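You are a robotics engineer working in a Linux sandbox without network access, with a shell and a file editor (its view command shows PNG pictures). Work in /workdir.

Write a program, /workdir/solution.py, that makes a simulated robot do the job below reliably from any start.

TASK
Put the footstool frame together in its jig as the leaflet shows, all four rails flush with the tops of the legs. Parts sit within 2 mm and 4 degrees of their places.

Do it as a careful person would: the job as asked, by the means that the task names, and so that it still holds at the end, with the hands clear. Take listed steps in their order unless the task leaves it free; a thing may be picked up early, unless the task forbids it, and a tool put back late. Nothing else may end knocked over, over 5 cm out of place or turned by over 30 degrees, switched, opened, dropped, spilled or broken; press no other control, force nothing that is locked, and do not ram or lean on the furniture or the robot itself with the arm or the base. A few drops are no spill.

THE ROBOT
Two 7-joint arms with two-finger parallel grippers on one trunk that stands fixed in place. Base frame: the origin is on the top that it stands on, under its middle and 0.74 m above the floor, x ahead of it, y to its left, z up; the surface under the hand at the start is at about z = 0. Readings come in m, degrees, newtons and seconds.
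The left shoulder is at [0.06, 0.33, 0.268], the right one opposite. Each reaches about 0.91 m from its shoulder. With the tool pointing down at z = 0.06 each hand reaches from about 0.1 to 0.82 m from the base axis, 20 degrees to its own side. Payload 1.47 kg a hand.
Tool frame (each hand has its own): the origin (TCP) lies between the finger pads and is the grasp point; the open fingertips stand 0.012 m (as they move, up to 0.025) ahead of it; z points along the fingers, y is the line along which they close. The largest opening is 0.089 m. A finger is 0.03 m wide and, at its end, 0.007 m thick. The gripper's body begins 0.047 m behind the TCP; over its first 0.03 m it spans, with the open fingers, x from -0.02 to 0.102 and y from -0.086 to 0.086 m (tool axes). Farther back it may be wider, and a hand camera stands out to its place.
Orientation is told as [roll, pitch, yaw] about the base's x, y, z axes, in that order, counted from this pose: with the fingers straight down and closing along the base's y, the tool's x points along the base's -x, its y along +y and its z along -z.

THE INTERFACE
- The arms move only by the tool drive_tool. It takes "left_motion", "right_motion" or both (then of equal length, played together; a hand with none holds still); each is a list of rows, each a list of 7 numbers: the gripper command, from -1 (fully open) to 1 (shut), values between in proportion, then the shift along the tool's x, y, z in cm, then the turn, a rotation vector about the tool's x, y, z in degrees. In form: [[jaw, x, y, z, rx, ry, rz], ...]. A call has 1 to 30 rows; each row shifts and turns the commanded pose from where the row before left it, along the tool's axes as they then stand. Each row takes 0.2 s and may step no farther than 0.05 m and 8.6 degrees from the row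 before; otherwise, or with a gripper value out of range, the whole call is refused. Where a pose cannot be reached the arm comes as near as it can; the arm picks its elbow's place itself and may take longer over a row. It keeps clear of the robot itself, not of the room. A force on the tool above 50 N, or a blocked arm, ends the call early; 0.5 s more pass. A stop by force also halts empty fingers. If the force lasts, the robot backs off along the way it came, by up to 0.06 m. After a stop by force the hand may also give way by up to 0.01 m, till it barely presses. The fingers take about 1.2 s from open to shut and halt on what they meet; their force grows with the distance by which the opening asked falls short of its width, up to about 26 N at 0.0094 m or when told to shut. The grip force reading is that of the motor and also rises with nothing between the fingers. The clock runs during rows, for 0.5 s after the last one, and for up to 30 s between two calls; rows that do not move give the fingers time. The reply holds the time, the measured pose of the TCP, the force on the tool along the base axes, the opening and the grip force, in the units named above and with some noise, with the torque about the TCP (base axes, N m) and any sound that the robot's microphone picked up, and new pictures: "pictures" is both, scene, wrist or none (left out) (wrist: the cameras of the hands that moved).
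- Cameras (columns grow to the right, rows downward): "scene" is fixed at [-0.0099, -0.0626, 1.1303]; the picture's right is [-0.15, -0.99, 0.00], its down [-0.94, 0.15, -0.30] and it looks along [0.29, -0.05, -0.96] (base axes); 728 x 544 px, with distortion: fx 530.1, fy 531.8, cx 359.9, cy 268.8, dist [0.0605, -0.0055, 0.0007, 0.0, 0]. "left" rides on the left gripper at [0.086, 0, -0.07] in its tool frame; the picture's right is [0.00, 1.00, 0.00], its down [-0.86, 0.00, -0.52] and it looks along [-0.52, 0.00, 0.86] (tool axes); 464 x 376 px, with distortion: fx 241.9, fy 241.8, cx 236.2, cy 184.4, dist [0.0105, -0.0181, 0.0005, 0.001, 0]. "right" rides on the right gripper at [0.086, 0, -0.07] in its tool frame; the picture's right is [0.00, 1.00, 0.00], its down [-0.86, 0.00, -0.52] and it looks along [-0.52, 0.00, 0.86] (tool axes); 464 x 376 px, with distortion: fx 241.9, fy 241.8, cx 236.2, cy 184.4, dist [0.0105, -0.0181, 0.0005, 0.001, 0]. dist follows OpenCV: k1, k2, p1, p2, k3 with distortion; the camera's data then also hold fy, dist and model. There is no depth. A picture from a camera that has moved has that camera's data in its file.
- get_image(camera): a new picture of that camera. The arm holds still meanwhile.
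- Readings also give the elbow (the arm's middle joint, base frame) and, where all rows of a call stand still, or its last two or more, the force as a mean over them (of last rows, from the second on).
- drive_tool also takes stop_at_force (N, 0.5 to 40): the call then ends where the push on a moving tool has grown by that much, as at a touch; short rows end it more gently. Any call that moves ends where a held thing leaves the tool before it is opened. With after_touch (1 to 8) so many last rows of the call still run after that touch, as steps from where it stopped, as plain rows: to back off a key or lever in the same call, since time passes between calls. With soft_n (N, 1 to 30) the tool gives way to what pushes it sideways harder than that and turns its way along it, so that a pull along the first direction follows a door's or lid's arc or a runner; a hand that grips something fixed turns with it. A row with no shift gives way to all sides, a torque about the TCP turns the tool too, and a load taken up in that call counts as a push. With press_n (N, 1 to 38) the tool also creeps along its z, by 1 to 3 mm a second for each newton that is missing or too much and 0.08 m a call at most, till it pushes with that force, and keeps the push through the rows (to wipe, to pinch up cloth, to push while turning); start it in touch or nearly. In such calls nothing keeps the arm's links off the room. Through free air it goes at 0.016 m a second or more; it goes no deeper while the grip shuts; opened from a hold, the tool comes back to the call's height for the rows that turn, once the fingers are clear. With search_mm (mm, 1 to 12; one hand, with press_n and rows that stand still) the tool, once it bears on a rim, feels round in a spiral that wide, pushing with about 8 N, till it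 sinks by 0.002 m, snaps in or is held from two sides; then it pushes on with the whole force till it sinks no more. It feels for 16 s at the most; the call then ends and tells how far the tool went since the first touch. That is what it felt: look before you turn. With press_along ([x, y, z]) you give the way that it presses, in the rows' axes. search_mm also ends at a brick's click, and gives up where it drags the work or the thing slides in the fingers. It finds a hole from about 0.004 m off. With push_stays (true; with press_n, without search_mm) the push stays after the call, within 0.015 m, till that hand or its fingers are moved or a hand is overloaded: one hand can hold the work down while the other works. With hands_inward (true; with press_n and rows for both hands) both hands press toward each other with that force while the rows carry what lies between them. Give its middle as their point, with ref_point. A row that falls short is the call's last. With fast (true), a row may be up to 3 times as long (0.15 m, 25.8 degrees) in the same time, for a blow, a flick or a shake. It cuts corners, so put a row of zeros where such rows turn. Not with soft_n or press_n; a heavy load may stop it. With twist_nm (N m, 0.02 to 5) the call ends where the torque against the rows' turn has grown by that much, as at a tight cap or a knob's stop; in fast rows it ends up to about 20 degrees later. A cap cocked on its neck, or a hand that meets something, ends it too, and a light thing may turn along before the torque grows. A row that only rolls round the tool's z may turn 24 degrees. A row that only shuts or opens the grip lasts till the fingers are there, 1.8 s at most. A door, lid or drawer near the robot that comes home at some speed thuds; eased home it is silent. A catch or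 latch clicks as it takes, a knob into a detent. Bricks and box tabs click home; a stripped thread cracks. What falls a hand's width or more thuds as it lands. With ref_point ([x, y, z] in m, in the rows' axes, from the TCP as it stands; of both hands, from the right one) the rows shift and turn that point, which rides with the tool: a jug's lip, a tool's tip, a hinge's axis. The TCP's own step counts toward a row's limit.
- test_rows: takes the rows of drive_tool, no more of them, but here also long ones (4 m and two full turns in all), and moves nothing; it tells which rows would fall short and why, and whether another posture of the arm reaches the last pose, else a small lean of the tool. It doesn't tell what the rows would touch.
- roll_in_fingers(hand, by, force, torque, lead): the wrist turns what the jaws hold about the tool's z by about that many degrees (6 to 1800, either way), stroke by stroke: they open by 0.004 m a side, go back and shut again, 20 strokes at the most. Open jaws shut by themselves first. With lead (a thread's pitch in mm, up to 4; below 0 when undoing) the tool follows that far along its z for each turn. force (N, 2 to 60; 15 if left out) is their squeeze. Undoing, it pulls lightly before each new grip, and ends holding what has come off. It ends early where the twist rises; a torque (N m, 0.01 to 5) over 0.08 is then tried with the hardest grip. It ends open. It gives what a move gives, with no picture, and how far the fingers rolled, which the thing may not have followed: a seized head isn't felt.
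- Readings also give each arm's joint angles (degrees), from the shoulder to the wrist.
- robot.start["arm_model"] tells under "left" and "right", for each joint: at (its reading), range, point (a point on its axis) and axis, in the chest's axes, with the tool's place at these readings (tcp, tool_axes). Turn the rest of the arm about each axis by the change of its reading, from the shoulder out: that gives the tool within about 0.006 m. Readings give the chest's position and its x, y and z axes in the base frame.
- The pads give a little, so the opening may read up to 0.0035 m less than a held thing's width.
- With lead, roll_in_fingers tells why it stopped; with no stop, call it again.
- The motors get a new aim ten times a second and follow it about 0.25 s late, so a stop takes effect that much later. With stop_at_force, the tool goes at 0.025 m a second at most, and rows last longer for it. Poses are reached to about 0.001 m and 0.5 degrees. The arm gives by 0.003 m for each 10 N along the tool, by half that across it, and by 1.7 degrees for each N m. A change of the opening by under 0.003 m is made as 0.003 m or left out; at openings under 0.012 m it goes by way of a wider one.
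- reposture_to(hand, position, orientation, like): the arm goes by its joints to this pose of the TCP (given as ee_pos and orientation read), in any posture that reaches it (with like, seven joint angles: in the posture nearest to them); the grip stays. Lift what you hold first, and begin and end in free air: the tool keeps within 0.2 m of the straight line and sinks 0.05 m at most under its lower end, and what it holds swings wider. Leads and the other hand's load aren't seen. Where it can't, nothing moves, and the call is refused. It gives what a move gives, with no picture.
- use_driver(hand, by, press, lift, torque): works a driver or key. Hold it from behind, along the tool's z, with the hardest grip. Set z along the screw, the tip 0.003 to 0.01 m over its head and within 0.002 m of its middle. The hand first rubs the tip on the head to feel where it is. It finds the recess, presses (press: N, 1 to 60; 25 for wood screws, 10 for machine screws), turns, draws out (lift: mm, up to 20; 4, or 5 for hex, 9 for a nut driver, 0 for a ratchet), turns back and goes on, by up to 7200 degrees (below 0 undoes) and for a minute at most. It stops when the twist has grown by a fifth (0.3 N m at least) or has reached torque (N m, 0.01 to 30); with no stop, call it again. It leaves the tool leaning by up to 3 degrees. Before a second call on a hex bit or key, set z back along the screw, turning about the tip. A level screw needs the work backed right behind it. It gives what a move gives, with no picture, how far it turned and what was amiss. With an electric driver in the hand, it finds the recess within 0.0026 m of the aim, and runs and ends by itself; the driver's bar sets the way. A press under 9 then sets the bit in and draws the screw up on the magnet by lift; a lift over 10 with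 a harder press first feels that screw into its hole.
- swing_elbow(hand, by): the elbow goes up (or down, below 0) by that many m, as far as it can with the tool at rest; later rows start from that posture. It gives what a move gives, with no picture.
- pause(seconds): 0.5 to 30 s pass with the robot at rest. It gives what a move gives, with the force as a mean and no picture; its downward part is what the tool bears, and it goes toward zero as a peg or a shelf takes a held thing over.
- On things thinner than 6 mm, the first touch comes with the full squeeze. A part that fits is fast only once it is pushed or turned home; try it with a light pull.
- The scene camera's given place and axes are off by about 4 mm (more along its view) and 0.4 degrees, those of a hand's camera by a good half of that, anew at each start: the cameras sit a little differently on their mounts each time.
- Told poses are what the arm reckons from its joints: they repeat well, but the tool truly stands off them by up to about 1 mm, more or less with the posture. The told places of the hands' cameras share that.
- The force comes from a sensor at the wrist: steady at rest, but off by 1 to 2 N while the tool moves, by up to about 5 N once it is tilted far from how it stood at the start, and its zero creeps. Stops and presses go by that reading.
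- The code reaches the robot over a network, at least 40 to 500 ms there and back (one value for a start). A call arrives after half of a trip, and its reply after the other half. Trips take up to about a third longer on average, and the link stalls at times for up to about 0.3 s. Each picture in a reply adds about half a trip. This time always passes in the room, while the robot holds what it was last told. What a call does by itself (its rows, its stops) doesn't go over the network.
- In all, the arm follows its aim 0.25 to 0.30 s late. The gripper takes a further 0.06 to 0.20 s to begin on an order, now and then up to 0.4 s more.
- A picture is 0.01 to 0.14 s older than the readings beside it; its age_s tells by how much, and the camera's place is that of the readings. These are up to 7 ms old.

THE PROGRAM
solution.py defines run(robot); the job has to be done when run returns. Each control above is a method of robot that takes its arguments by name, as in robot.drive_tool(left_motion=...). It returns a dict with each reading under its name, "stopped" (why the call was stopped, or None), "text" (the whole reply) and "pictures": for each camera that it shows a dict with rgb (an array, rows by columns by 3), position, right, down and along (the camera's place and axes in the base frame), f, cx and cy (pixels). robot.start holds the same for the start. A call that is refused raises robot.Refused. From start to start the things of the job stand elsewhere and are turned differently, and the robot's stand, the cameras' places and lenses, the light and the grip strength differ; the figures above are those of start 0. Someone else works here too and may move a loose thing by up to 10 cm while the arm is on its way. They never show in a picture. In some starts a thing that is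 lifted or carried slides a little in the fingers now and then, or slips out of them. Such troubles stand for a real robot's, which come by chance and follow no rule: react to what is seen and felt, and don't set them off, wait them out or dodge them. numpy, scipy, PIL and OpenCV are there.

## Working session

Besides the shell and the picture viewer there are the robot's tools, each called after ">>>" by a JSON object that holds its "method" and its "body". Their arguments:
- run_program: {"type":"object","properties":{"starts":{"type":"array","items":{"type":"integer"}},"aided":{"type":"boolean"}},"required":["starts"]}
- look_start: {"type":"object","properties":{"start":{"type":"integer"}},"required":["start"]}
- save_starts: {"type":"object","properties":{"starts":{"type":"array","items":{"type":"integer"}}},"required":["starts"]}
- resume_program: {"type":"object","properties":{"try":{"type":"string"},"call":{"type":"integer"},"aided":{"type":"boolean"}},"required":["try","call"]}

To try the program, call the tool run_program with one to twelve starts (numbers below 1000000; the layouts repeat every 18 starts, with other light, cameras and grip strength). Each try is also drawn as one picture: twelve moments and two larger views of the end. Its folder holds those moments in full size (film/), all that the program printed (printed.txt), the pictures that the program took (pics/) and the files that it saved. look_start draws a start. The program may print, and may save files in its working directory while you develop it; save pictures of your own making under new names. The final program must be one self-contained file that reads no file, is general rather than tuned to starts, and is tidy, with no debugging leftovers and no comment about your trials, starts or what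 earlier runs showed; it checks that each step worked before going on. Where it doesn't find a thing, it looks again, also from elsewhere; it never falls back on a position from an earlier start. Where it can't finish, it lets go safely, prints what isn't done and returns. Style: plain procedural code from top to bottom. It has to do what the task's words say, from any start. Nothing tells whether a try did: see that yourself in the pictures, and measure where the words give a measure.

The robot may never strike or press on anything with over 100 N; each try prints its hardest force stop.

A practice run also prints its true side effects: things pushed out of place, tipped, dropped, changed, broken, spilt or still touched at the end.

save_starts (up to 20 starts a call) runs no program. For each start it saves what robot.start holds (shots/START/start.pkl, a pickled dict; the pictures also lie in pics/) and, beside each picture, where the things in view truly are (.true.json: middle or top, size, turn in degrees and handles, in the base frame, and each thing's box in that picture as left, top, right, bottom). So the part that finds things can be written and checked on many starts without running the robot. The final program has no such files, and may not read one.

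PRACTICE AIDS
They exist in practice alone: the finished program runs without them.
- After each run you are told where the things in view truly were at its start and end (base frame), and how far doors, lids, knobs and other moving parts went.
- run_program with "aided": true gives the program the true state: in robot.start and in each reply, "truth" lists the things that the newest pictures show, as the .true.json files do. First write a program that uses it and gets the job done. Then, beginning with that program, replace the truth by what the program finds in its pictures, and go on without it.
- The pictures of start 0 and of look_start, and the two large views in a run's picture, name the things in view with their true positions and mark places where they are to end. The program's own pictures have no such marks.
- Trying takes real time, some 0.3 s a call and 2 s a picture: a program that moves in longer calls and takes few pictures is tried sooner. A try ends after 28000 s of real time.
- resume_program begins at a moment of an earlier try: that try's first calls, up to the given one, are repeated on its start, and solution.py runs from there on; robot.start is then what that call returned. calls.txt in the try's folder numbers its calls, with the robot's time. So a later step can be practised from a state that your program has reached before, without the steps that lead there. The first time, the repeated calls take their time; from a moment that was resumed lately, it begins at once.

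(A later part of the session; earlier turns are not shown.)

View /workdir/tmp/m0.png

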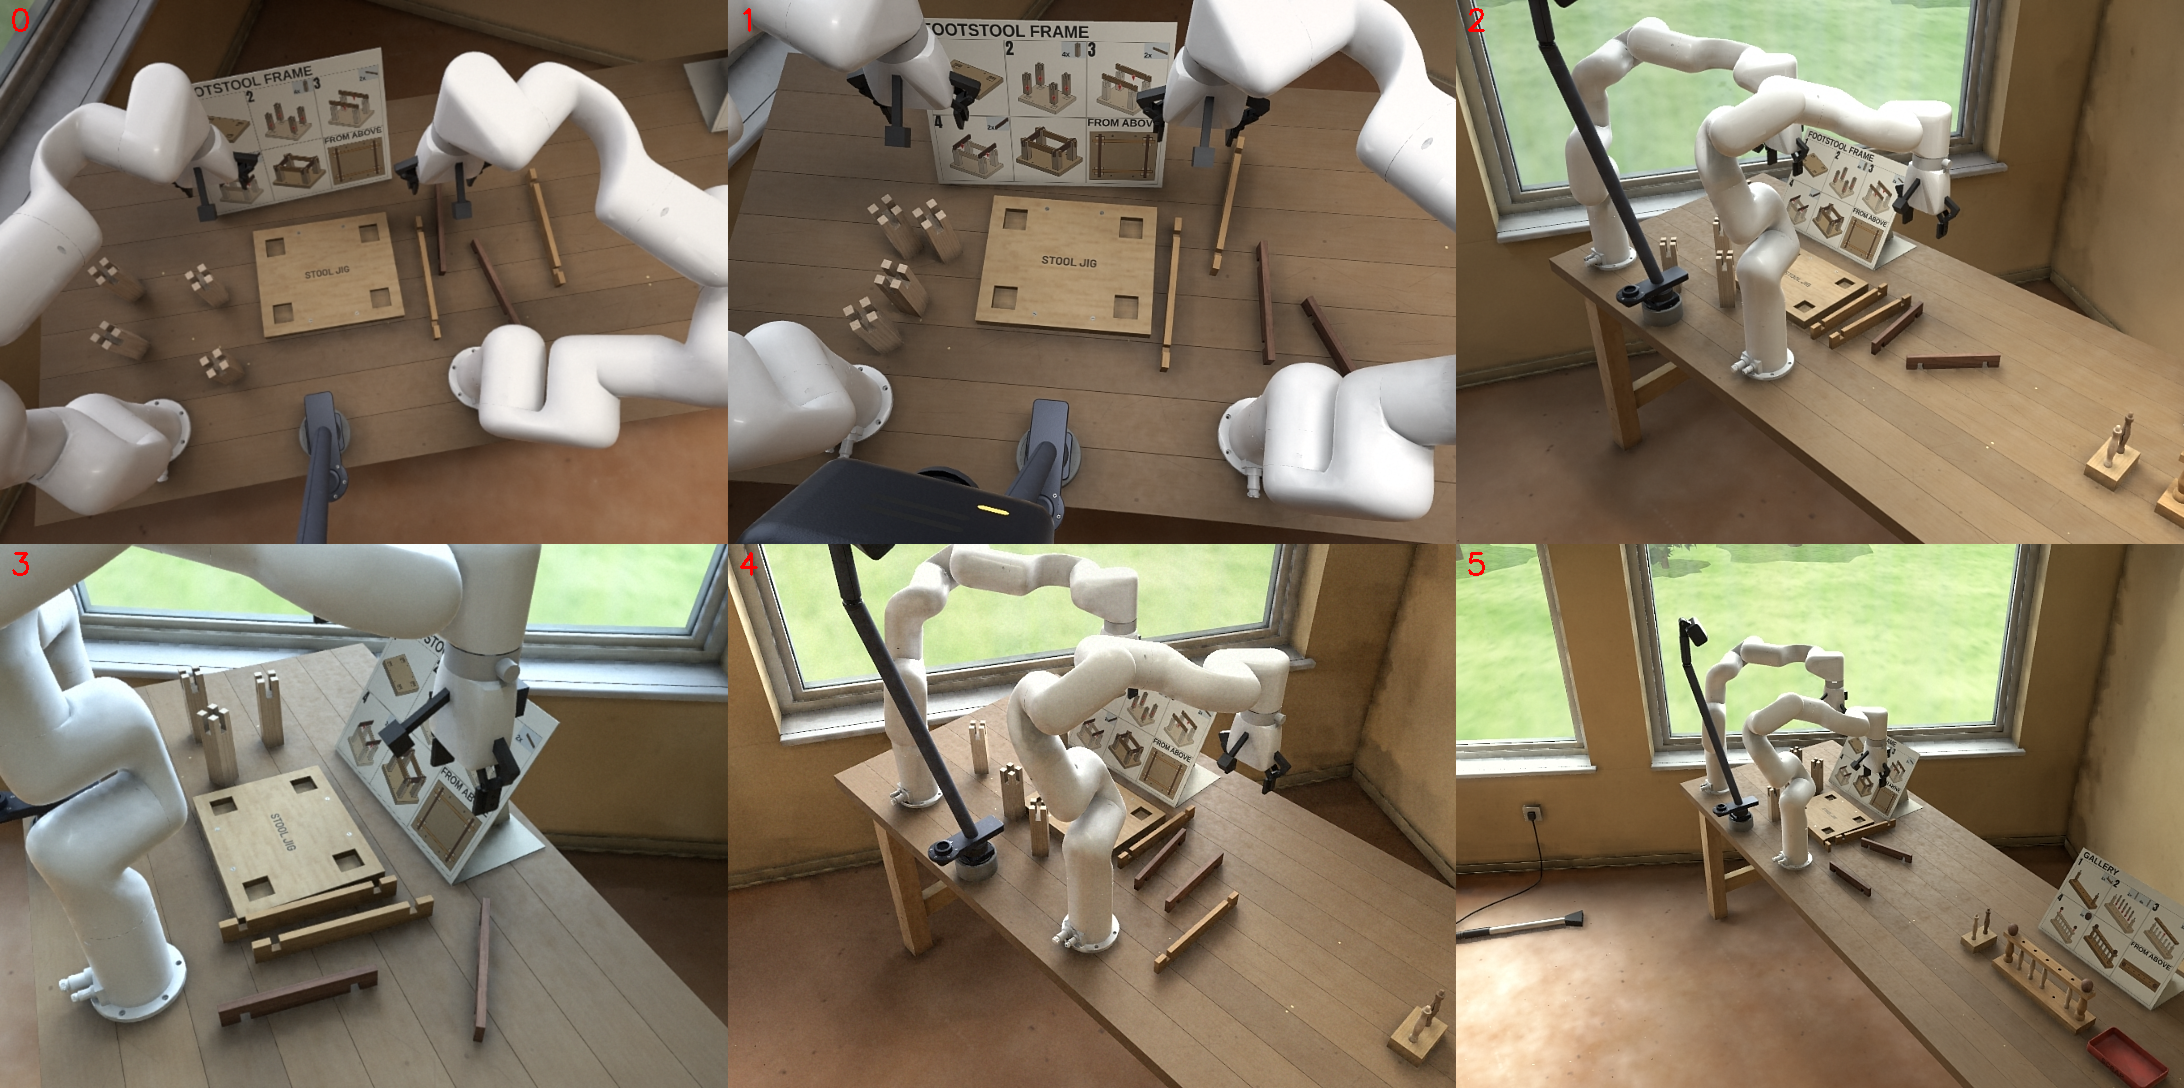

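View /workdir/tmp/m1.png

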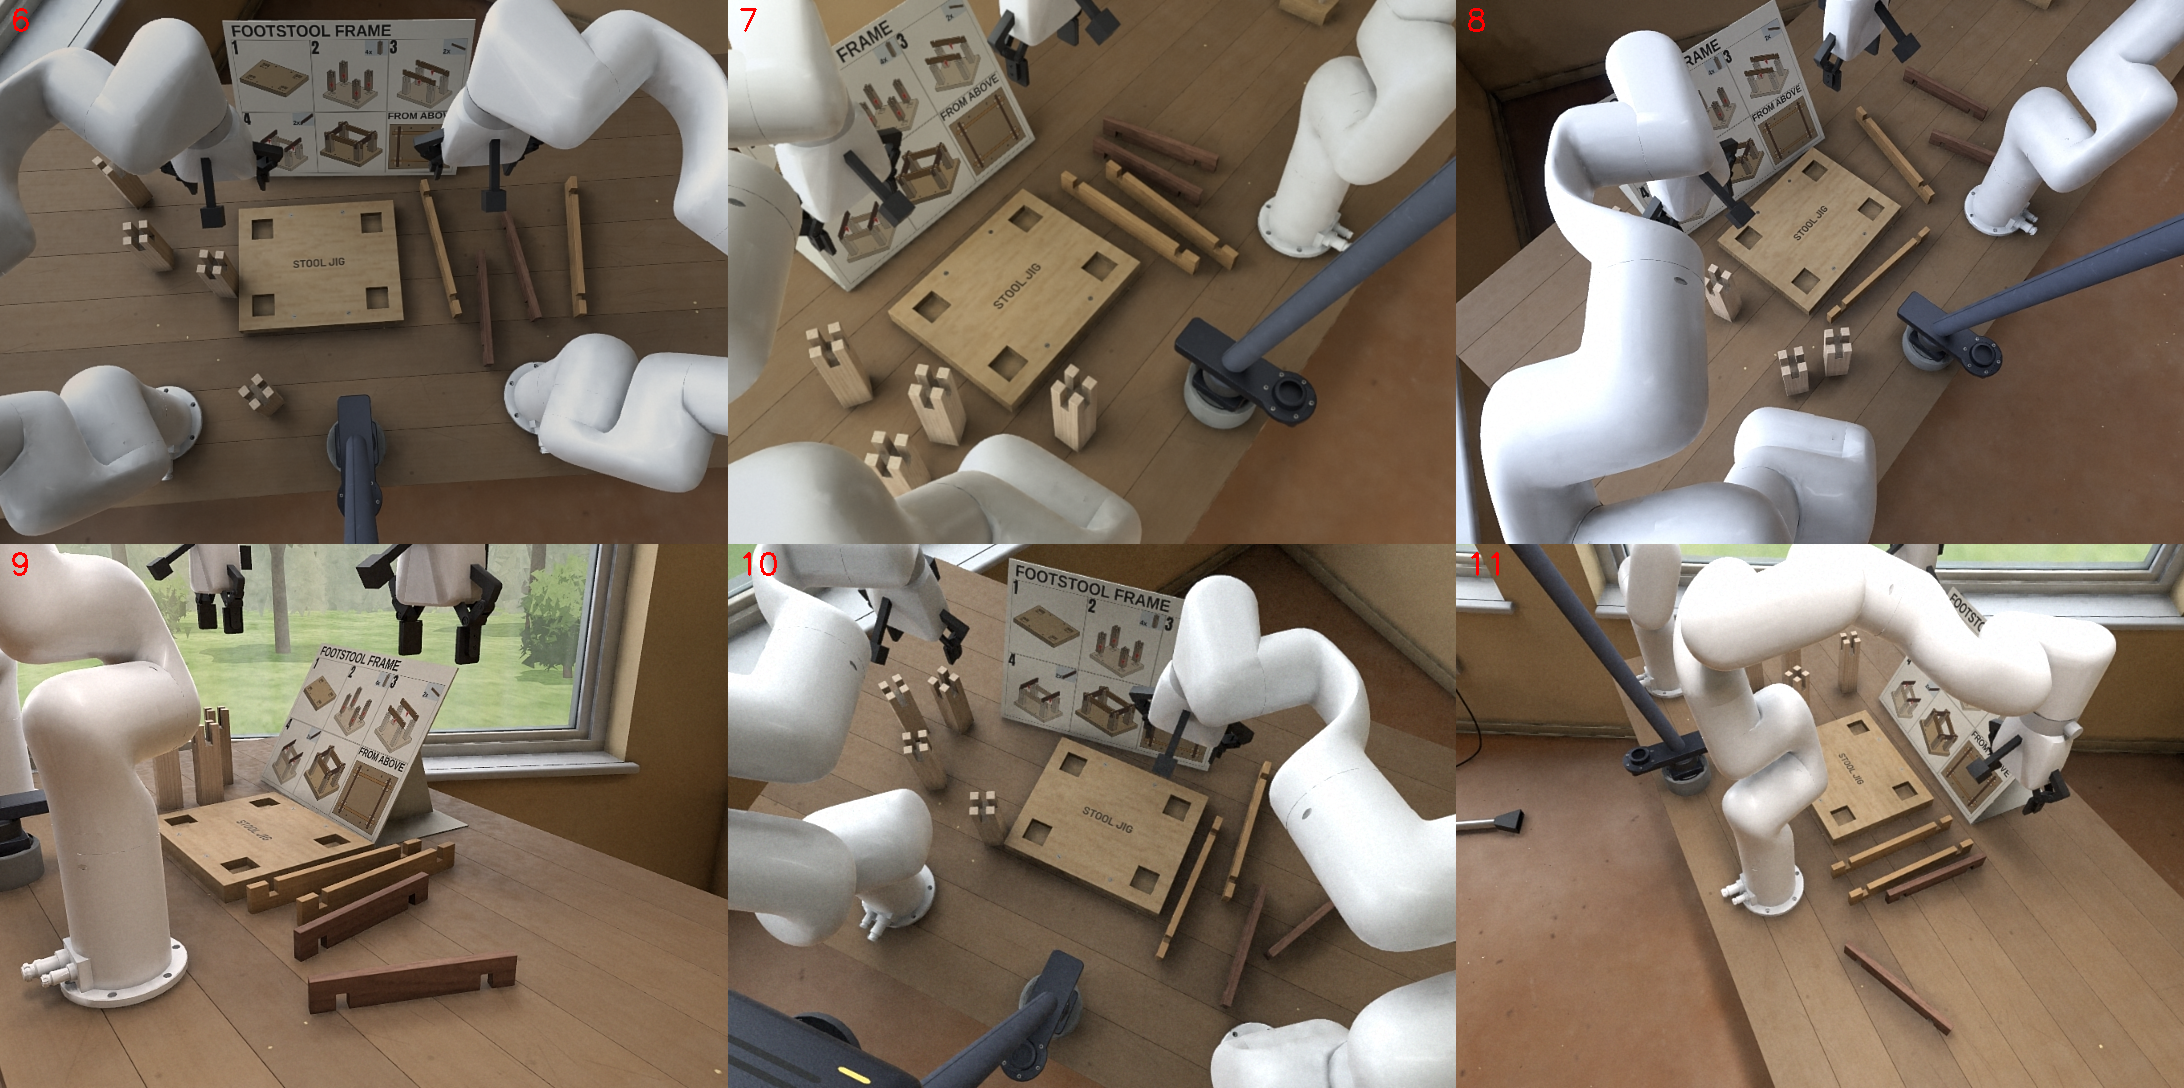

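View /workdir/tmp/m2.png

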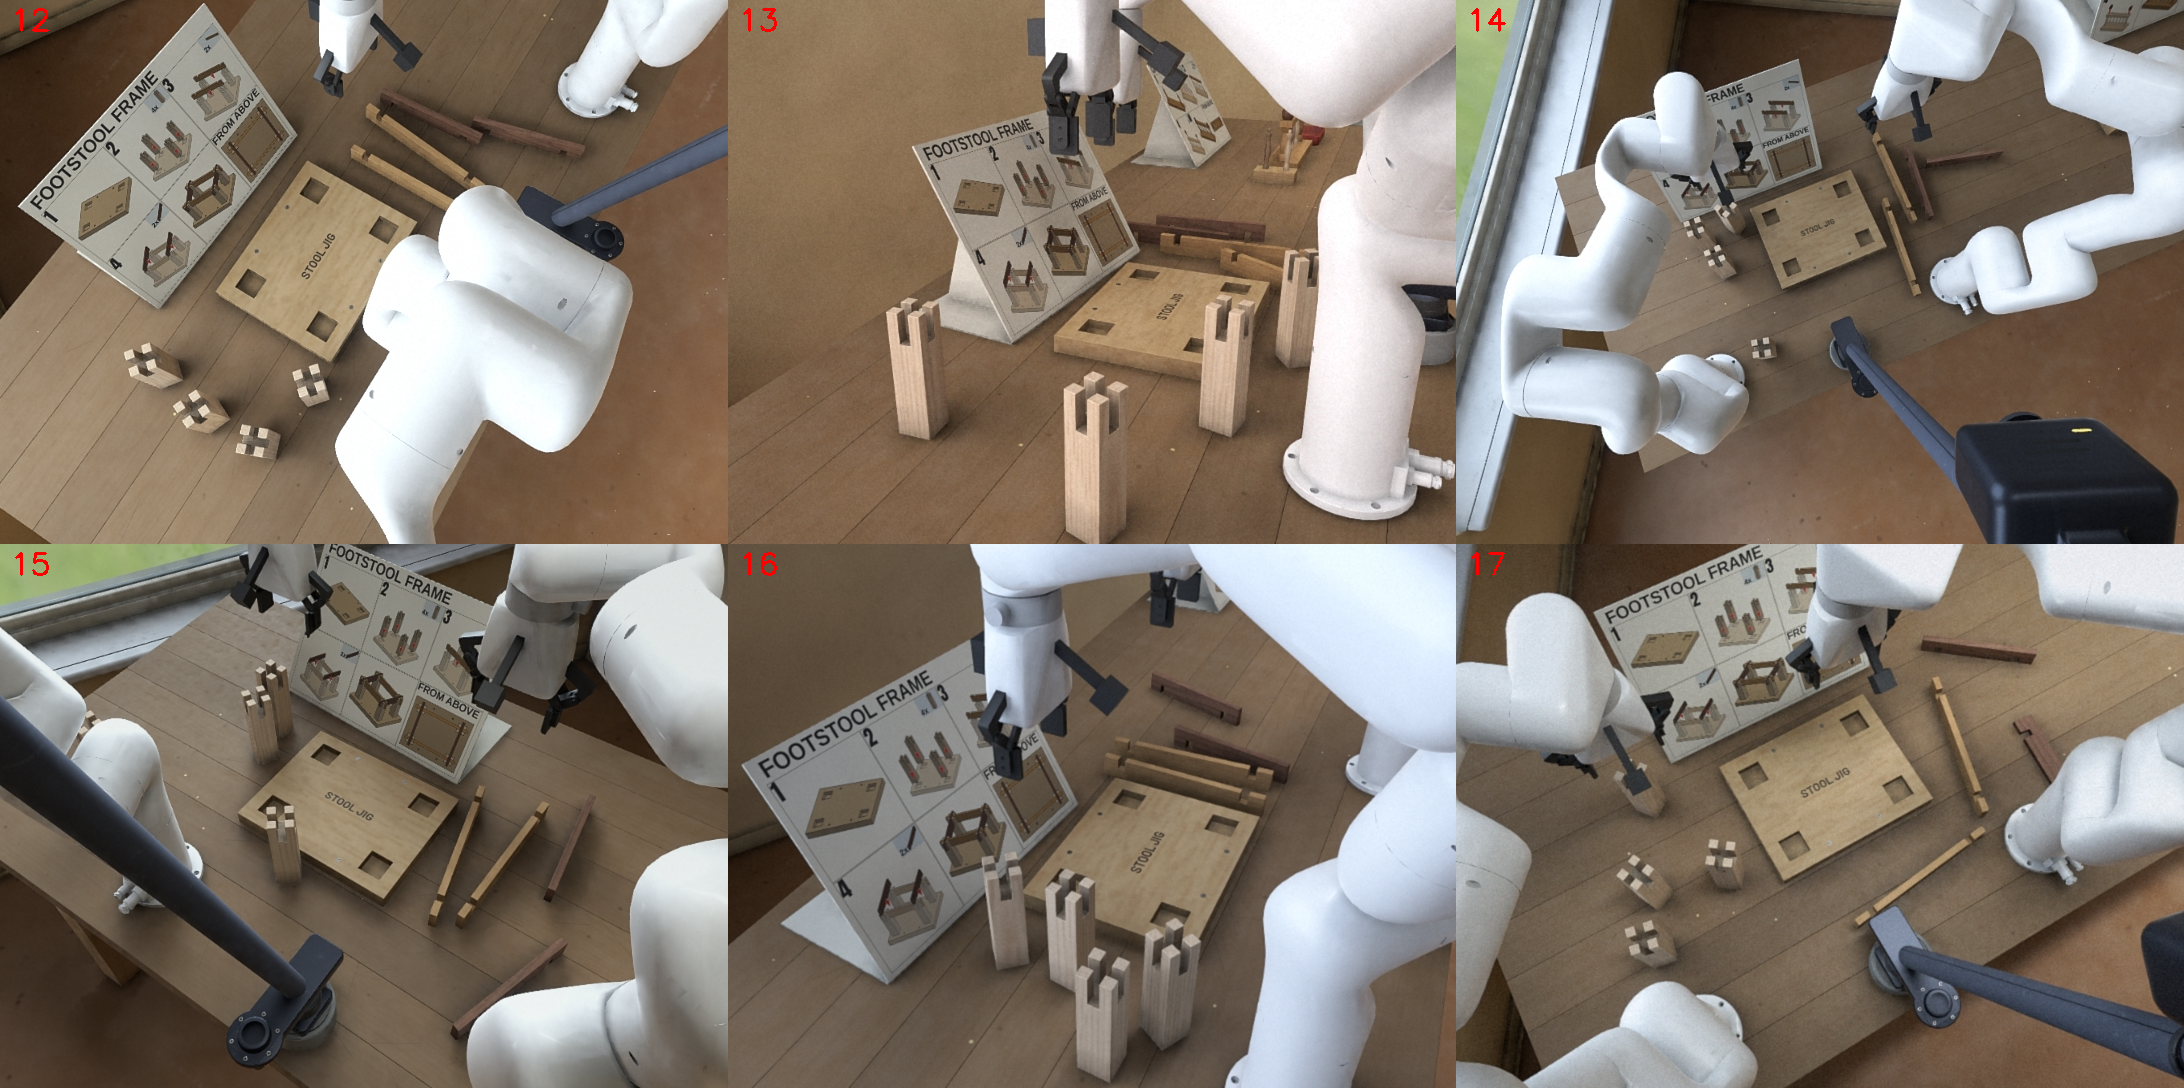

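```bash
cd /workdir; python3 -c "
import json,pickle
for i in range(18):
    s=pickle.load(open(f'shots/{i}/start.pkl','rb'))
    print('---',i,'L',s['left_ee_pos'],s['left_orientation'],'R',s['right_ee_pos'],s['right_orientation'],s['chest position'], s['arm_model']['left']['point'][0], s['arm_model']['right']['point'][0], 'f',s['pictures']['left']['f'],s['pictures']['right']['f'])
    seen={}
    for c in ['scene','left','right']:
        for t in json.load(open(f'shots/{i}/pics/000_{c}.true.json'))['things']:
            seen[(t['name'],tuple(t['centre']))]=t
    for k,t in sorted(seen.items()):
        print('   ',t['name'],t['centre'],t['size'] if t['name'] not in ('slotted leg',) else '',t['yaw'],t['tilt'],{a:b for a,b in t.items() if a not in ('name','centre','size','yaw','tilt','box','foot_top_z')} or '')
"
```

```text
--- 0 L [0.4478, 0.1179, 0.2718] [0.0, 0.0, 0.0] R [0.3748, -0.2707, 0.3064] [-0.1, 0.0, 0.1] [-0.0001, 0.0001, 0.268] [0.06, 0.33, 0.0] [0.06, -0.33, 0.0] f 241.9 241.9
    footstool leaflet [0.62, -0.015, 0.133] [0.42, 0.193, 0.265] -86.0 0 
    long oak rail [0.287, -0.263, 0.018] [0.274, 0.012, 0.036] -2.0 0 
    long oak rail [0.36, -0.545, 0.018] [0.274, 0.012, 0.036] 179.0 0 
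    short walnut rail [0.249, -0.406, 0.018] [0.214, 0.012, 0.036] -167.0 0 
    short walnut rail [0.395, -0.315, 0.018] [0.214, 0.012, 0.036] 171.0 0 
    slotted leg [0.153, 0.176, 0.075]  -66.0 0 
    slotted leg [0.237, 0.368, 0.075]  -40.0 0 
    slotted leg [0.321, 0.193, 0.075]  25.0 0 
    slotted leg [0.362, 0.371, 0.075]  124.0 0 
--- 1 L [0.4176, 0.1998, 0.3189] [0.0, 0.0, 0.1] R [0.4282, -0.1761, 0.3068] [0.0, -0.1, 0.0] [0.0001, 0.0001, 0.268] [0.06, 0.33, 0.0] [0.06, -0.33, 0.0] f 241.9 241.9
    footstool leaflet [0.585, 0.058, 0.133] [0.42, 0.193, 0.265] -86.0 0 
    long oak rail [0.291, -0.182, 0.018] [0.274, 0.012, 0.036] -3.0 0 
    long oak rail [0.47, -0.278, 0.018] [0.274, 0.012, 0.036] 171.0 0 
    short walnut rail [0.203, -0.464, 0.018] [0.214, 0.012, 0.036] 28.0 0 
    short walnut rail [0.288, -0.344, 0.018] [0.214, 0.012, 0.036] 3.0 0 
    slotted leg [0.171, 0.297, 0.075]  35.0 0 
    slotted leg [0.237, 0.264, 0.075]  79.0 0 
    slotted leg [0.344, 0.223, 0.075]  42.0 0 
    slotted leg [0.346, 0.295, 0.075]  -44.0 0 
--- 2 L [0.3881, -0.0498, 0.3075] [0.0, 0.0, -0.1] R [0.4138, -0.4893, 0.2909] [-0.1, -0.1, 0.0] [-0.0, -0.0, 0.268] [0.06, 0.33, 0.0] [0.06, -0.33, 0.0] f 241.9 241.9
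    footstool leaflet [0.632, -0.036, 0.133] [0.42, 0.193, 0.265] -91.0 0 
    long oak rail [0.333, -0.342, 0.018] [0.274, 0.012, 0.036] 0.0 0 
    long oak rail [0.338, -0.409, 0.018] [0.274, 0.012, 0.036] -4.0 0 
    short walnut rail [0.352, -0.644, 0.018] [0.214, 0.012, 0.036] 137.0 0 
    short walnut rail [0.363, -0.473, 0.018] [0.214, 0.012, 0.036] 7.0 0 
    slotted leg [0.09, 0.079, 0.075]  49.0 0 
    slotted leg [0.15, -0.077, 0.075]  -45.0 0 
    slotted leg [0.255, 0.067, 0.075]  -137.0 0 
    slotted leg [0.455, 0.193, 0.075]  87.0 0 
--- 3 L [0.4626, 0.0247, 0.3323] [0.0, -0.1, 0.1] R [0.4781, -0.4335, 0.301] [0.0, 0.0, 0.0] [-0.0, -0.0, 0.2681] [0.06, 0.33, 0.0] [0.06, -0.33, 0.0] f 241.9 241.9
    footstool leaflet [0.622, -0.135, 0.133] [0.42, 0.193, 0.265] -86.0 0 
    long oak rail [0.318, -0.318, 0.018] [0.274, 0.012, 0.036] -4.0 0 
    long oak rail [0.351, -0.374, 0.018] [0.274, 0.012, 0.036] -5.0 0 
    short walnut rail [0.253, -0.451, 0.018] [0.214, 0.012, 0.036] -7.0 0 
    short walnut rail [0.501, -0.507, 0.018] [0.214, 0.012, 0.036] 56.0 0 
    slotted leg [0.277, 0.217, 0.075]  91.0 0 
    slotted leg [0.282, 0.062, 0.075]  32.0 0 
    slotted leg [0.405, 0.143, 0.075]  174.0 0 
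--- 4 L [0.4627, -0.0071, 0.3117] [0.0, 0.0, 0.0] R [0.4197, -0.4365, 0.2908] [0.0, 0.0, 0.0] [0.0001, -0.0001, 0.268] [0.06, 0.33, 0.0] [0.06, -0.33, 0.0] f 241.9 241.9
    footstool leaflet [0.598, 0.028, 0.133] [0.42, 0.193, 0.265] -89.0 0 
    long oak rail [0.217, -0.5, 0.018] [0.274, 0.012, 0.036] 2.0 0 
    long oak rail [0.379, -0.235, 0.018] [0.274, 0.012, 0.036] 1.0 0 
    short walnut rail [0.325, -0.295, 0.018] [0.214, 0.012, 0.036] -170.0 0 
    short walnut rail [0.327, -0.399, 0.018] [0.214, 0.012, 0.036] 5.0 0 
    slotted leg [0.147, -0.063, 0.075]  -47.0 0 
    slotted leg [0.186, 0.087, 0.075]  -78.0 0 
    slotted leg [0.244, 0.303, 0.075]  46.0 0 
    slotted leg [0.419, 0.18, 0.075]  -180.0 0 
--- 5 L [0.4625, 0.0189, 0.3462] [0.0, 0.0, 0.1] R [0.4067, -0.3459, 0.2557] [0.0, 0.0, 0.1] [-0.0001, 0.0001, 0.2679] [0.06, 0.33, 0.0] [0.06, -0.33, 0.0] f 241.9 241.9
    footstool leaflet [0.605, -0.088, 0.133] [0.42, 0.193, 0.265] -87.0 0 
    long oak rail [0.201, -0.217, 0.018] [0.274, 0.012, 0.036] 89.0 0 
    long oak rail [0.384, -0.333, 0.018] [0.274, 0.012, 0.036] -4.0 0 
    short walnut rail [0.154, -0.552, 0.018] [0.214, 0.012, 0.036] -83.0 0 
    short walnut rail [0.372, -0.481, 0.018] [0.214, 0.012, 0.036] -65.0 0 
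    slotted leg [0.139, -0.029, 0.075]  173.0 0 
    slotted leg [0.319, 0.142, 0.075]  172.0 0 
    slotted leg [0.392, 0.214, 0.075]  -175.0 0 
    slotted leg [0.413, 0.074, 0.075]  -152.0 0 
--- 6 L [0.3589, 0.1581, 0.3258] [0.0, 0.0, -0.1] R [0.3465, -0.1815, 0.3507] [0.0, 0.0, 0.1] [0.0, -0.0001, 0.2679] [0.06, 0.33, 0.0] [0.06, -0.33, 0.0] f 241.9 241.9
    footstool leaflet [0.614, -0.028, 0.133] [0.42, 0.193, 0.265] -93.0 0 
    long oak rail [0.336, -0.437, 0.018] [0.274, 0.012, 0.036] -6.0 0 
    long oak rail [0.349, -0.181, 0.018] [0.274, 0.012, 0.036] -172.0 0 
    short walnut rail [0.227, -0.25, 0.018] [0.214, 0.012, 0.036] -3.0 0 
    short walnut rail [0.303, -0.328, 0.018] [0.214, 0.012, 0.036] 7.0 0 
    slotted leg [0.085, 0.15, 0.075]  39.0 0 
    slotted leg [0.301, 0.223, 0.075]  82.0 0 
    slotted leg [0.361, 0.348, 0.075]  -176.0 0 
    slotted leg [0.499, 0.4, 0.075]  -136.0 0 
--- 7 L [0.416, 0.2044, 0.2782] [-0.1, 0.0, 0.1] R [0.3801, -0.0934, 0.3377] [0.0, 0.0, 0.0] [-0.0002, 0.0002, 0.2682] [0.06, 0.33, 0.0] [0.06, -0.33, 0.0] f 241.9 241.9
    footstool leaflet [0.624, -0.006, 0.133] [0.42, 0.193, 0.265] -92.0 0 
    long oak rail [0.233, -0.211, 0.018] [0.274, 0.012, 0.036] -7.0 0 
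    long oak rail [0.277, -0.156, 0.018] [0.274, 0.012, 0.036] 178.0 0 
    short walnut rail [0.316, -0.263, 0.018] [0.214, 0.012, 0.036] 3.0 0 
    short walnut rail [0.334, -0.329, 0.018] [0.214, 0.012, 0.036] 11.0 0 
    slotted leg [0.124, 0.169, 0.075]  92.0 0 
    slotted leg [0.24, 0.359, 0.075]  -150.0 0 
    slotted leg [0.262, 0.271, 0.075]  -152.0 0 
    slotted leg [0.403, 0.309, 0.075]  -122.0 0 
--- 8 L [0.3576, 0.1593, 0.3157] [0.0, 0.0, 0.0] R [0.3485, -0.1786, 0.3383] [0.0, 0.0, 0.0] [0.0, -0.0002, 0.268] [0.06, 0.33, 0.0] [0.06, -0.33, 0.0] f 241.9 241.9
    footstool leaflet [0.583, -0.058, 0.133] [0.42, 0.193, 0.265] -100.0 0 
    long oak rail [0.155, -0.051, 0.018] [0.274, 0.012, 0.036] 82.0 0 
    long oak rail [0.304, -0.301, 0.018] [0.274, 0.012, 0.036] 162.0 0 
    short walnut rail [0.163, -0.416, 0.018] [0.214, 0.012, 0.036] 12.0 0 
    short walnut rail [0.313, -0.513, 0.018] [0.214, 0.012, 0.036] -177.0 0 
    slotted leg [0.112, 0.142, 0.075]  -134.0 0 
    slotted leg [0.147, 0.214, 0.075]  -128.0 0 
    slotted leg [0.34, 0.188, 0.075]  102.0 0 
    slotted leg [0.554, 0.215, 0.075]  -171.0 0 
--- 9 L [0.382, 0.086, 0.3178] [0.0, 0.0, 0.0] R [0.4352, -0.3838, 0.3181] [0.1, 0.1, 0.1] [0.0001, 0.0001, 0.268] [0.06, 0.33, 0.0] [0.06, -0.33, 0.0] f 241.9 241.9
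    footstool leaflet [0.578, -0.018, 0.133] [0.42, 0.193, 0.265] -94.0 0 
    long oak rail [0.362, -0.292, 0.018] [0.274, 0.012, 0.036] -1.0 0 
    long oak rail [0.394, -0.343, 0.018] [0.274, 0.012, 0.036] 5.0 0 
    short walnut rail [0.281, -0.541, 0.018] [0.214, 0.012, 0.036] 158.0 0 
    short walnut rail [0.324, -0.401, 0.018] [0.214, 0.012, 0.036] -172.0 0 
    slotted leg [0.292, 0.153, 0.075]  -100.0 0 
    slotted leg [0.356, 0.122, 0.075]  -96.0 0 
    slotted leg [0.427, 0.231, 0.075]  79.0 0 
--- 10 L [0.3769, 0.3807, 0.2956] [0.0, 0.0, 0.1] R [0.39, -0.0324, 0.2871] [0.0, 0.0, 0.2] [-0.0001, -0.0001, 0.2679] [0.06, 0.33, 0.0] [0.06, -0.33, 0.0] f 241.9 241.9
    footstool leaflet [0.574, 0.144, 0.133] [0.42, 0.193, 0.265] -82.0 0 
    long oak rail [0.28, -0.13, 0.018] [0.274, 0.012, 0.036] 179.0 0 
    long oak rail [0.422, -0.184, 0.018] [0.274, 0.012, 0.036] -176.0 0 
    short walnut rail [0.226, -0.248, 0.018] [0.214, 0.012, 0.036] 2.0 0 
    short walnut rail [0.319, -0.34, 0.018] [0.214, 0.012, 0.036] 152.0 0 
    slotted leg [0.225, 0.228, 0.075]  -63.0 0 
    slotted leg [0.275, 0.384, 0.075]  125.0 0 
    slotted leg [0.353, 0.473, 0.075]  59.0 0 
    slotted leg [0.404, 0.404, 0.075]  -99.0 0 
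--- 11 L [0.5643, 0.0547, 0.2622] [0.0, -0.1, 0.1] R [0.4486, -0.4576, 0.2469] [0.0, 0.0, 0.1] [-0.0, 0.0001, 0.268] [0.06, 0.33, 0.0] [0.06, -0.33, 0.0] f 241.9 241.9
    footstool leaflet [0.599, -0.173, 0.133] [0.42, 0.193, 0.265] -93.0 0 
    long oak rail [0.312, -0.361, 0.018] [0.274, 0.012, 0.036] 0.0 0 
    long oak rail [0.316, -0.427, 0.018] [0.274, 0.012, 0.036] 0.0 0 
    short walnut rail [0.173, -0.603, 0.018] [0.214, 0.012, 0.036] 114.0 0 
    short walnut rail [0.351, -0.458, 0.018] [0.214, 0.012, 0.036] -2.0 0 
    slotted leg [0.25, 0.228, 0.075]  95.0 0 
    slotted leg [0.296, 0.054, 0.075]  -69.0 0 
    slotted leg [0.34, 0.191, 0.075]  -4.0 0 
    slotted leg [0.461, 0.116, 0.075]  168.0 0 
--- 12 L [0.0679, 0.7307, 0.3335] [0.0, 0.0, 0.0] R [0.3901, 0.035, 0.2863] [0.0, 0.0, 0.0] [0.0002, -0.0002, 0.2679] [0.06, 0.33, 0.0] [0.06, -0.33, 0.0] f 241.9 241.9
    footstool leaflet [0.609, 0.262, 0.133] [0.42, 0.193, 0.265] -93.0 0 
    long oak rail [0.253, 0.037, 0.018] [0.274, 0.012, 0.036] -1.0 0 
    long oak rail [0.275, -0.037, 0.018] [0.274, 0.012, 0.036] -8.0 0 
    short walnut rail [0.119, -0.161, 0.018] [0.214, 0.012, 0.036] 13.0 0 
    short walnut rail [0.298, -0.104, 0.018] [0.214, 0.012, 0.036] -177.0 0 
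    slotted leg [0.208, 0.454, 0.075]  -130.0 0 
    slotted leg [0.232, 0.569, 0.075]  -69.0 0 
    slotted leg [0.333, 0.577, 0.075]  -113.0 0 
    slotted leg [0.441, 0.558, 0.075]  -37.0 0 
--- 13 L [0.3754, 0.2703, 0.3173] [0.0, 0.0, 0.0] R [0.46, -0.0576, 0.2563] [0.0, 0.0, 0.0] [0.0001, 0.0, 0.2679] [0.06, 0.33, 0.0] [0.06, -0.33, 0.0] f 241.9 241.9
    footstool leaflet [0.584, -0.015, 0.133] [0.42, 0.193, 0.265] -96.0 0 
    long oak rail [0.191, -0.132, 0.018] [0.274, 0.012, 0.036] -31.0 0 
    long oak rail [0.296, -0.24, 0.018] [0.274, 0.012, 0.036] -179.0 0 
    short walnut rail [0.37, -0.358, 0.018] [0.214, 0.012, 0.036] 5.0 0 
    short walnut rail [0.423, -0.281, 0.018] [0.214, 0.012, 0.036] 0.0 0 
    slotted leg [0.142, 0.097, 0.075]  -56.0 0 
    slotted leg [0.198, 0.283, 0.075]  -11.0 0 
    slotted leg [0.268, 0.498, 0.075]  72.0 0 
    slotted leg [0.51, 0.419, 0.075]  92.0 0 
--- 14 L [0.4439, 0.1321, 0.2719] [-0.1, 0.0, 0.1] R [0.3949, -0.2417, 0.3318] [0.0, 0.0, 0.0] [0.0001, 0.0001, 0.2679] [0.06, 0.33, 0.0] [0.06, -0.33, 0.0] f 241.9 241.9
    footstool leaflet [0.589, 0.078, 0.133] [0.42, 0.193, 0.265] -90.0 0 
    long oak rail [0.197, -0.235, 0.018] [0.274, 0.012, 0.036] 174.0 0 
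    long oak rail [0.383, -0.302, 0.018] [0.274, 0.012, 0.036] -2.0 0 
    short walnut rail [0.344, -0.358, 0.018] [0.214, 0.012, 0.036] -7.0 0 
    short walnut rail [0.362, -0.504, 0.018] [0.214, 0.012, 0.036] 76.0 0 
    slotted leg [0.081, 0.192, 0.075]  77.0 0 
    slotted leg [0.321, 0.217, 0.075]  -87.0 0 
    slotted leg [0.406, 0.238, 0.075]  -91.0 0 
    slotted leg [0.426, 0.151, 0.075]  -150.0 0 
--- 15 L [0.4394, 0.339, 0.2747] [0.0, 0.1, 0.1] R [0.3839, -0.0753, 0.3333] [0.0, 0.0, 0.1] [0.0002, -0.0001, 0.2678] [0.06, 0.33, 0.0] [0.06, -0.33, 0.0] f 241.9 241.9
    footstool leaflet [0.605, 0.23, 0.133] [0.42, 0.193, 0.265] -94.0 0 
    long oak rail [0.358, -0.05, 0.018] [0.274, 0.012, 0.036] -168.0 0 
    long oak rail [0.383, -0.121, 0.018] [0.274, 0.012, 0.036] -3.0 0 
    short walnut rail [0.196, -0.224, 0.018] [0.214, 0.012, 0.036] -19.0 0 
    short walnut rail [0.472, -0.196, 0.018] [0.214, 0.012, 0.036] 6.0 0 
    slotted leg [0.151, 0.548, 0.075]  79.0 0 
    slotted leg [0.177, 0.163, 0.075]  -51.0 0 
    slotted leg [0.357, 0.362, 0.075]  150.0 0 
    slotted leg [0.425, 0.384, 0.075]  -94.0 0 
--- 16 L [0.4108, 0.2133, 0.2737] [0.0, 0.0, 0.0] R [0.3737, -0.1171, 0.3219] [0.0, 0.0, 0.0] [0.0003, -0.0001, 0.2681] [0.06, 0.33, 0.0] [0.06, -0.33, 0.0] f 241.9 241.9
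    footstool leaflet [0.6, 0.167, 0.133] [0.42, 0.193, 0.265] -95.0 0 
    long oak rail [0.35, -0.14, 0.018] [0.274, 0.012, 0.036] -1.0 0 
    long oak rail [0.357, -0.203, 0.018] [0.274, 0.012, 0.036] 3.0 0 
    short walnut rail [0.309, -0.262, 0.018] [0.214, 0.012, 0.036] -10.0 0 
    short walnut rail [0.431, -0.425, 0.018] [0.214, 0.012, 0.036] 161.0 0 
    slotted leg [0.205, 0.298, 0.075]  -120.0 0 
    slotted leg [0.252, 0.365, 0.075]  88.0 0 
    slotted leg [0.334, 0.276, 0.075]  173.0 0 
    slotted leg [0.419, 0.281, 0.075]  41.0 0 
--- 17 L [0.4053, 0.2237, 0.3109] [-0.1, 0.0, 0.1] R [0.3785, -0.0999, 0.3081] [0.0, 0.0, 0.0] [0.0001, -0.0001, 0.2681] [0.06, 0.33, 0.0] [0.06, -0.33, 0.0] f 241.9 241.9
    footstool leaflet [0.602, -0.04, 0.133] [0.42, 0.193, 0.265] -91.0 0 
    long oak rail [0.103, -0.105, 0.018] [0.274, 0.012, 0.036] -84.0 0 
    long oak rail [0.275, -0.297, 0.018] [0.274, 0.012, 0.036] -15.0 0 
    short walnut rail [0.16, -0.425, 0.006] [0.214, 0.012, 0.036] -5.0 90 
    short walnut rail [0.425, -0.442, 0.018] [0.214, 0.012, 0.036] 51.0 0 
    slotted leg [0.21, 0.329, 0.075]  169.0 0 
    slotted leg [0.266, 0.173, 0.075]  143.0 0 
    slotted leg [0.303, 0.297, 0.075]  -154.0 0 
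    slotted leg [0.455, 0.235, 0.075]  -52.0 0 
```

```bash
cd /workdir; cat > lib0.py <<'EOF'
import numpy as np, cv2, pickle
from scipy.spatial.transform import Rotation as Rot
R0=np.diag([-1.,1,-1])
def pose(r,h):
    return np.array(r[h+'_ee_pos'],float), Rot.from_euler('xyz',r[h+'_orientation'],degrees=True).as_matrix()@R0
def ori(roll=0,pitch=0,yaw=0):
    return Rot.from_euler('xyz',[roll,pitch,yaw],degrees=True).as_matrix()@R0
def rows_to(p0,Ra,p1,Rb,jaw,step=0.03,ang=7,n=None):
    rv=Rot.from_matrix(Ra.T@Rb).as_rotvec()
    n=n or int(max(1,np.ceil(np.linalg.norm(p1-p0)/step),np.ceil(np.degrees(np.linalg.norm(rv))/ang)))
    rows=[];R=Ra
    for i in range(n):
        d=R.T@(p1-p0)/n*100
        rows.append([float(jaw)]+[float(x) for x in d]+[float(x) for x in np.degrees(rv)/n])
        R=R@Rot.from_rotvec(rv/n).as_matrix()
    return rows
S={}
def go(robot,h,p,R,jaw=-1,pics=None,step=0.03,**kw):
    p0,Ra=pose(S['r'],h)
    rows=rows_to(p0,Ra,np.array(p,float),R,jaw,step)
    for i in range(0,len(rows),30):
        a={h+'_motion':rows[i:i+30]}
        if pics and i+30>=len(rows): a['pictures']=pics
        S['r']=robot.drive_tool(**a,**kw)
    r=S['r']
    print(h,'to',np.round(p,4),'at',r[h+'_ee_pos'],r[h+'_orientation'],r[h+'_joint angles'],r['stopped'],'t',r['t'])
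    return r
EOF
cat lib0.py > solution.py; cat >> solution.py <<'EOF'
def run(robot):
    S['r']=robot.start
    go(robot,'right',[0.35,-0.40,0.3],ori())
    for y in (0.12,-0.01,-0.14):
        for (x,z) in ((0.45,0.20),(0.43,0.12)):
            r=go(robot,'left',[x,y,z],ori(0,-25,0),pics='wrist')
    print(r['text'])
    go(robot,'left',[0.35,-0.01,0.25],ori(0,31,0),pics='wrist')
    go(robot,'left',[0.40,-0.01,0.20],ori(0,0,0),pics='wrist')
    go(robot,'left',[0.38,0.075,0.08],ori(0,0,0),pics='wrist')
    go(robot,'left',[0.32,0.193,0.25],ori(0,0,0),pics='wrist')
    go(robot,'left',[0.32,0.193,0.18],ori(0,0,25),pics='wrist')
    go(robot,'left',[0.32,0.193,0.18],ori(0,0,-20),pics='wrist')
    go(robot,'right',[0.395,-0.315,0.15],ori(0,0,0),pics='wrist')
    go(robot,'right',[0.287,-0.263,0.12],ori(0,0,0),pics='wrist')
    go(robot,'right',[0.287,-0.263,0.12],ori(0,0,90),pics='wrist')
    r=go(robot,'right',[0.36,-0.545,0.12],ori(0,0,90),pics='wrist')
    r=robot.test_rows(right_motion=[[-1,0,0,0,0,0,170]])
    print(r)
    r=robot.test_rows(right_motion=[[-1,-80,0,0,0,0,0]])
    print(r)
    r=robot.get_image(camera='scene')
    print({k:v for k,v in r.items() if k!='pictures'})
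EOF
```

```text
(no output)
```

>>> {"method": "run_program", "body": {"starts": [0], "aided": true}}

```text
start 0: the program ran to its end; ended at 31 s after 20 calls; force stops 0; side effects: none; picture: runs/002_start0/film.png
truly, at the start (base frame, m): slotted leg middle [0.321, 0.193, 0.075], turned 25.0 degrees; slotted leg middle [0.153, 0.176, 0.075], turned -66.0 degrees; slotted leg middle [0.362, 0.371, 0.075], turned 124.0 degrees; slotted leg middle [0.237, 0.368, 0.075], turned -40.0 degrees; long oak rail middle [0.287, -0.263, 0.018], turned -2.0 degrees; short walnut rail middle [0.395, -0.315, 0.018], turned 171.0 degrees; long oak rail middle [0.36, -0.545, 0.018], turned 179.0 degrees; short walnut rail middle [0.249, -0.406, 0.018], turned -167.0 degrees; footstool leaflet middle [0.62, -0.015, 0.133], turned -86.0 degrees
truly, at the end (base frame, m): slotted leg middle [0.321, 0.193, 0.075], turned 25.0 degrees; slotted leg middle [0.153, 0.176, 0.075], turned -66.0 degrees; slotted leg middle [0.362, 0.371, 0.075], turned 124.0 degrees; slotted leg middle [0.237, 0.368, 0.075], turned -40.0 degrees; long oak rail middle [0.287, -0.263, 0.018], turned -2.0 degrees; short walnut rail middle [0.395, -0.315, 0.018], turned 171.0 degrees; long oak rail middle [0.36, -0.545, 0.018], turned 179.0 degrees; short walnut rail middle [0.249, -0.406, 0.018], turned -167.0 degrees; footstool leaflet middle [0.62, -0.015, 0.133], turned -86.0 degrees
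'slotted leg', 'centre': [0.153, 0.176, 0.075], 'size': [0.04, 0.04, 0.15], 'yaw': -66.0, 'tilt': 0, 'foot_top_z': [0.0, 0.15]}, {'name': 'slotted leg', 'centre': [0.362, 0.371, 0.075], 'size': [0.04, 0.04, 0.15], 'yaw': 124.0, 'tilt': 0, 'foot_top_z': [0.0, 0.15]}, {'name': 'slotted leg', 'centre': [0.237, 0.368, 0.075], 'size': [0.04, 0.04, 0.15], 'yaw': -40.0, 'tilt': 0, 'foot_top_z': [0.0, 0.15]}, {'name': 'long oak rail', 'centre': [0.287, -0.263, 0.018], 'size': [0.274, 0.012, 0.036], 'yaw': -2.0, 'tilt': 0, 'foot_top_z': [0.0, 0.036]}, {'name': 'short walnut rail', 'centre': [0.395, -0.315, 0.018], 'size': [0.214, 0.012, 0.036], 'yaw': 171.0, 'tilt': 0, 'foot_top_z': [0.0, 0.036]}, {'name': 'long oak rail', 'centre': [0.36, -0.545, 0.018], 'size': [0.274, 0.012, 0.036], 'yaw': 179.0, 'tilt': 0, 'foot_top_z': [0.0, 0.036]}, {'name': 'short walnut rail', 'centre': [0.249, -0.406, 0.018], 'size': [0.214, 0.012, 0.036], 'yaw': -167.0, 'tilt': 0, 'foot_top_z': [0.0, 0.036]}, {'name': 'footstool leaflet', 'centre': [0.62, -0.015, 0.133], 'size': [0.42, 0.193, 0.265], 'yaw': -86.0, 'tilt': 0, 'foot_top_z': [0.0, 0.265]}], 'pictures': {}}
{'stopped': None, 'text': 'taken', 'taken': '', 'truth': [{'name': 'slotted leg', 'centre': [0.321, 0.193, 0.075], 'size': [0.04, 0.04, 0.15], 'yaw': 25.0, 'tilt': 0, 'foot_top_z': [0.0, 0.15]}, {'name': 'slotted leg', 'centre': [0.153, 0.176, 0.075], 'size': [0.04, 0.04, 0.15], 'yaw': -66.0, 'tilt': 0, 'foot_top_z': [0.0, 0.15]}, {'name': 'slotted leg', 'centre': [0.362, 0.371, 0.075], 'size': [0.04, 0.04, 0.15], 'yaw': 124.0, 'tilt': 0, 'foot_top_z': [0.0, 0.15]}, {'name': 'slotted leg', 'centre': [0.237, 0.368, 0.075], 'size': [0.04, 0.04, 0.15], 'yaw': -40.0, 'tilt': 0, 'foot_top_z': [0.0, 0.15]}, {'name': 'long oak rail', 'centre':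 [0.287, -0.263, 0.018], 'size': [0.274, 0.012, 0.036], 'yaw': -2.0, 'tilt': 0, 'foot_top_z': [0.0, 0.036]}, {'name': 'short walnut rail', 'centre': [0.395, -0.315, 0.018], 'size': [0.214, 0.012, 0.036], 'yaw': 171.0, 'tilt': 0, 'foot_top_z': [0.0, 0.036]}, {'name': 'long oak rail', 'centre': [0.36, -0.545, 0.018], 'size': [0.274, 0.012, 0.036], 'yaw': 179.0, 'tilt': 0, 'foot_top_z': [0.0, 0.036]}, {'name': 'short walnut rail', 'centre': [0.249, -0.406, 0.018], 'size': [0.214, 0.012, 0.036], 'yaw': -167.0, 'tilt': 0, 'foot_top_z': [0.0, 0.036]}, {'name': 'footstool leaflet', 'centre': [0.62, -0.015, 0.133], 'size': [0.42, 0.193, 0.265], 'yaw': -86.0, 'tilt': 0, 'foot_top_z': [0.0, 0.265]}]}
```

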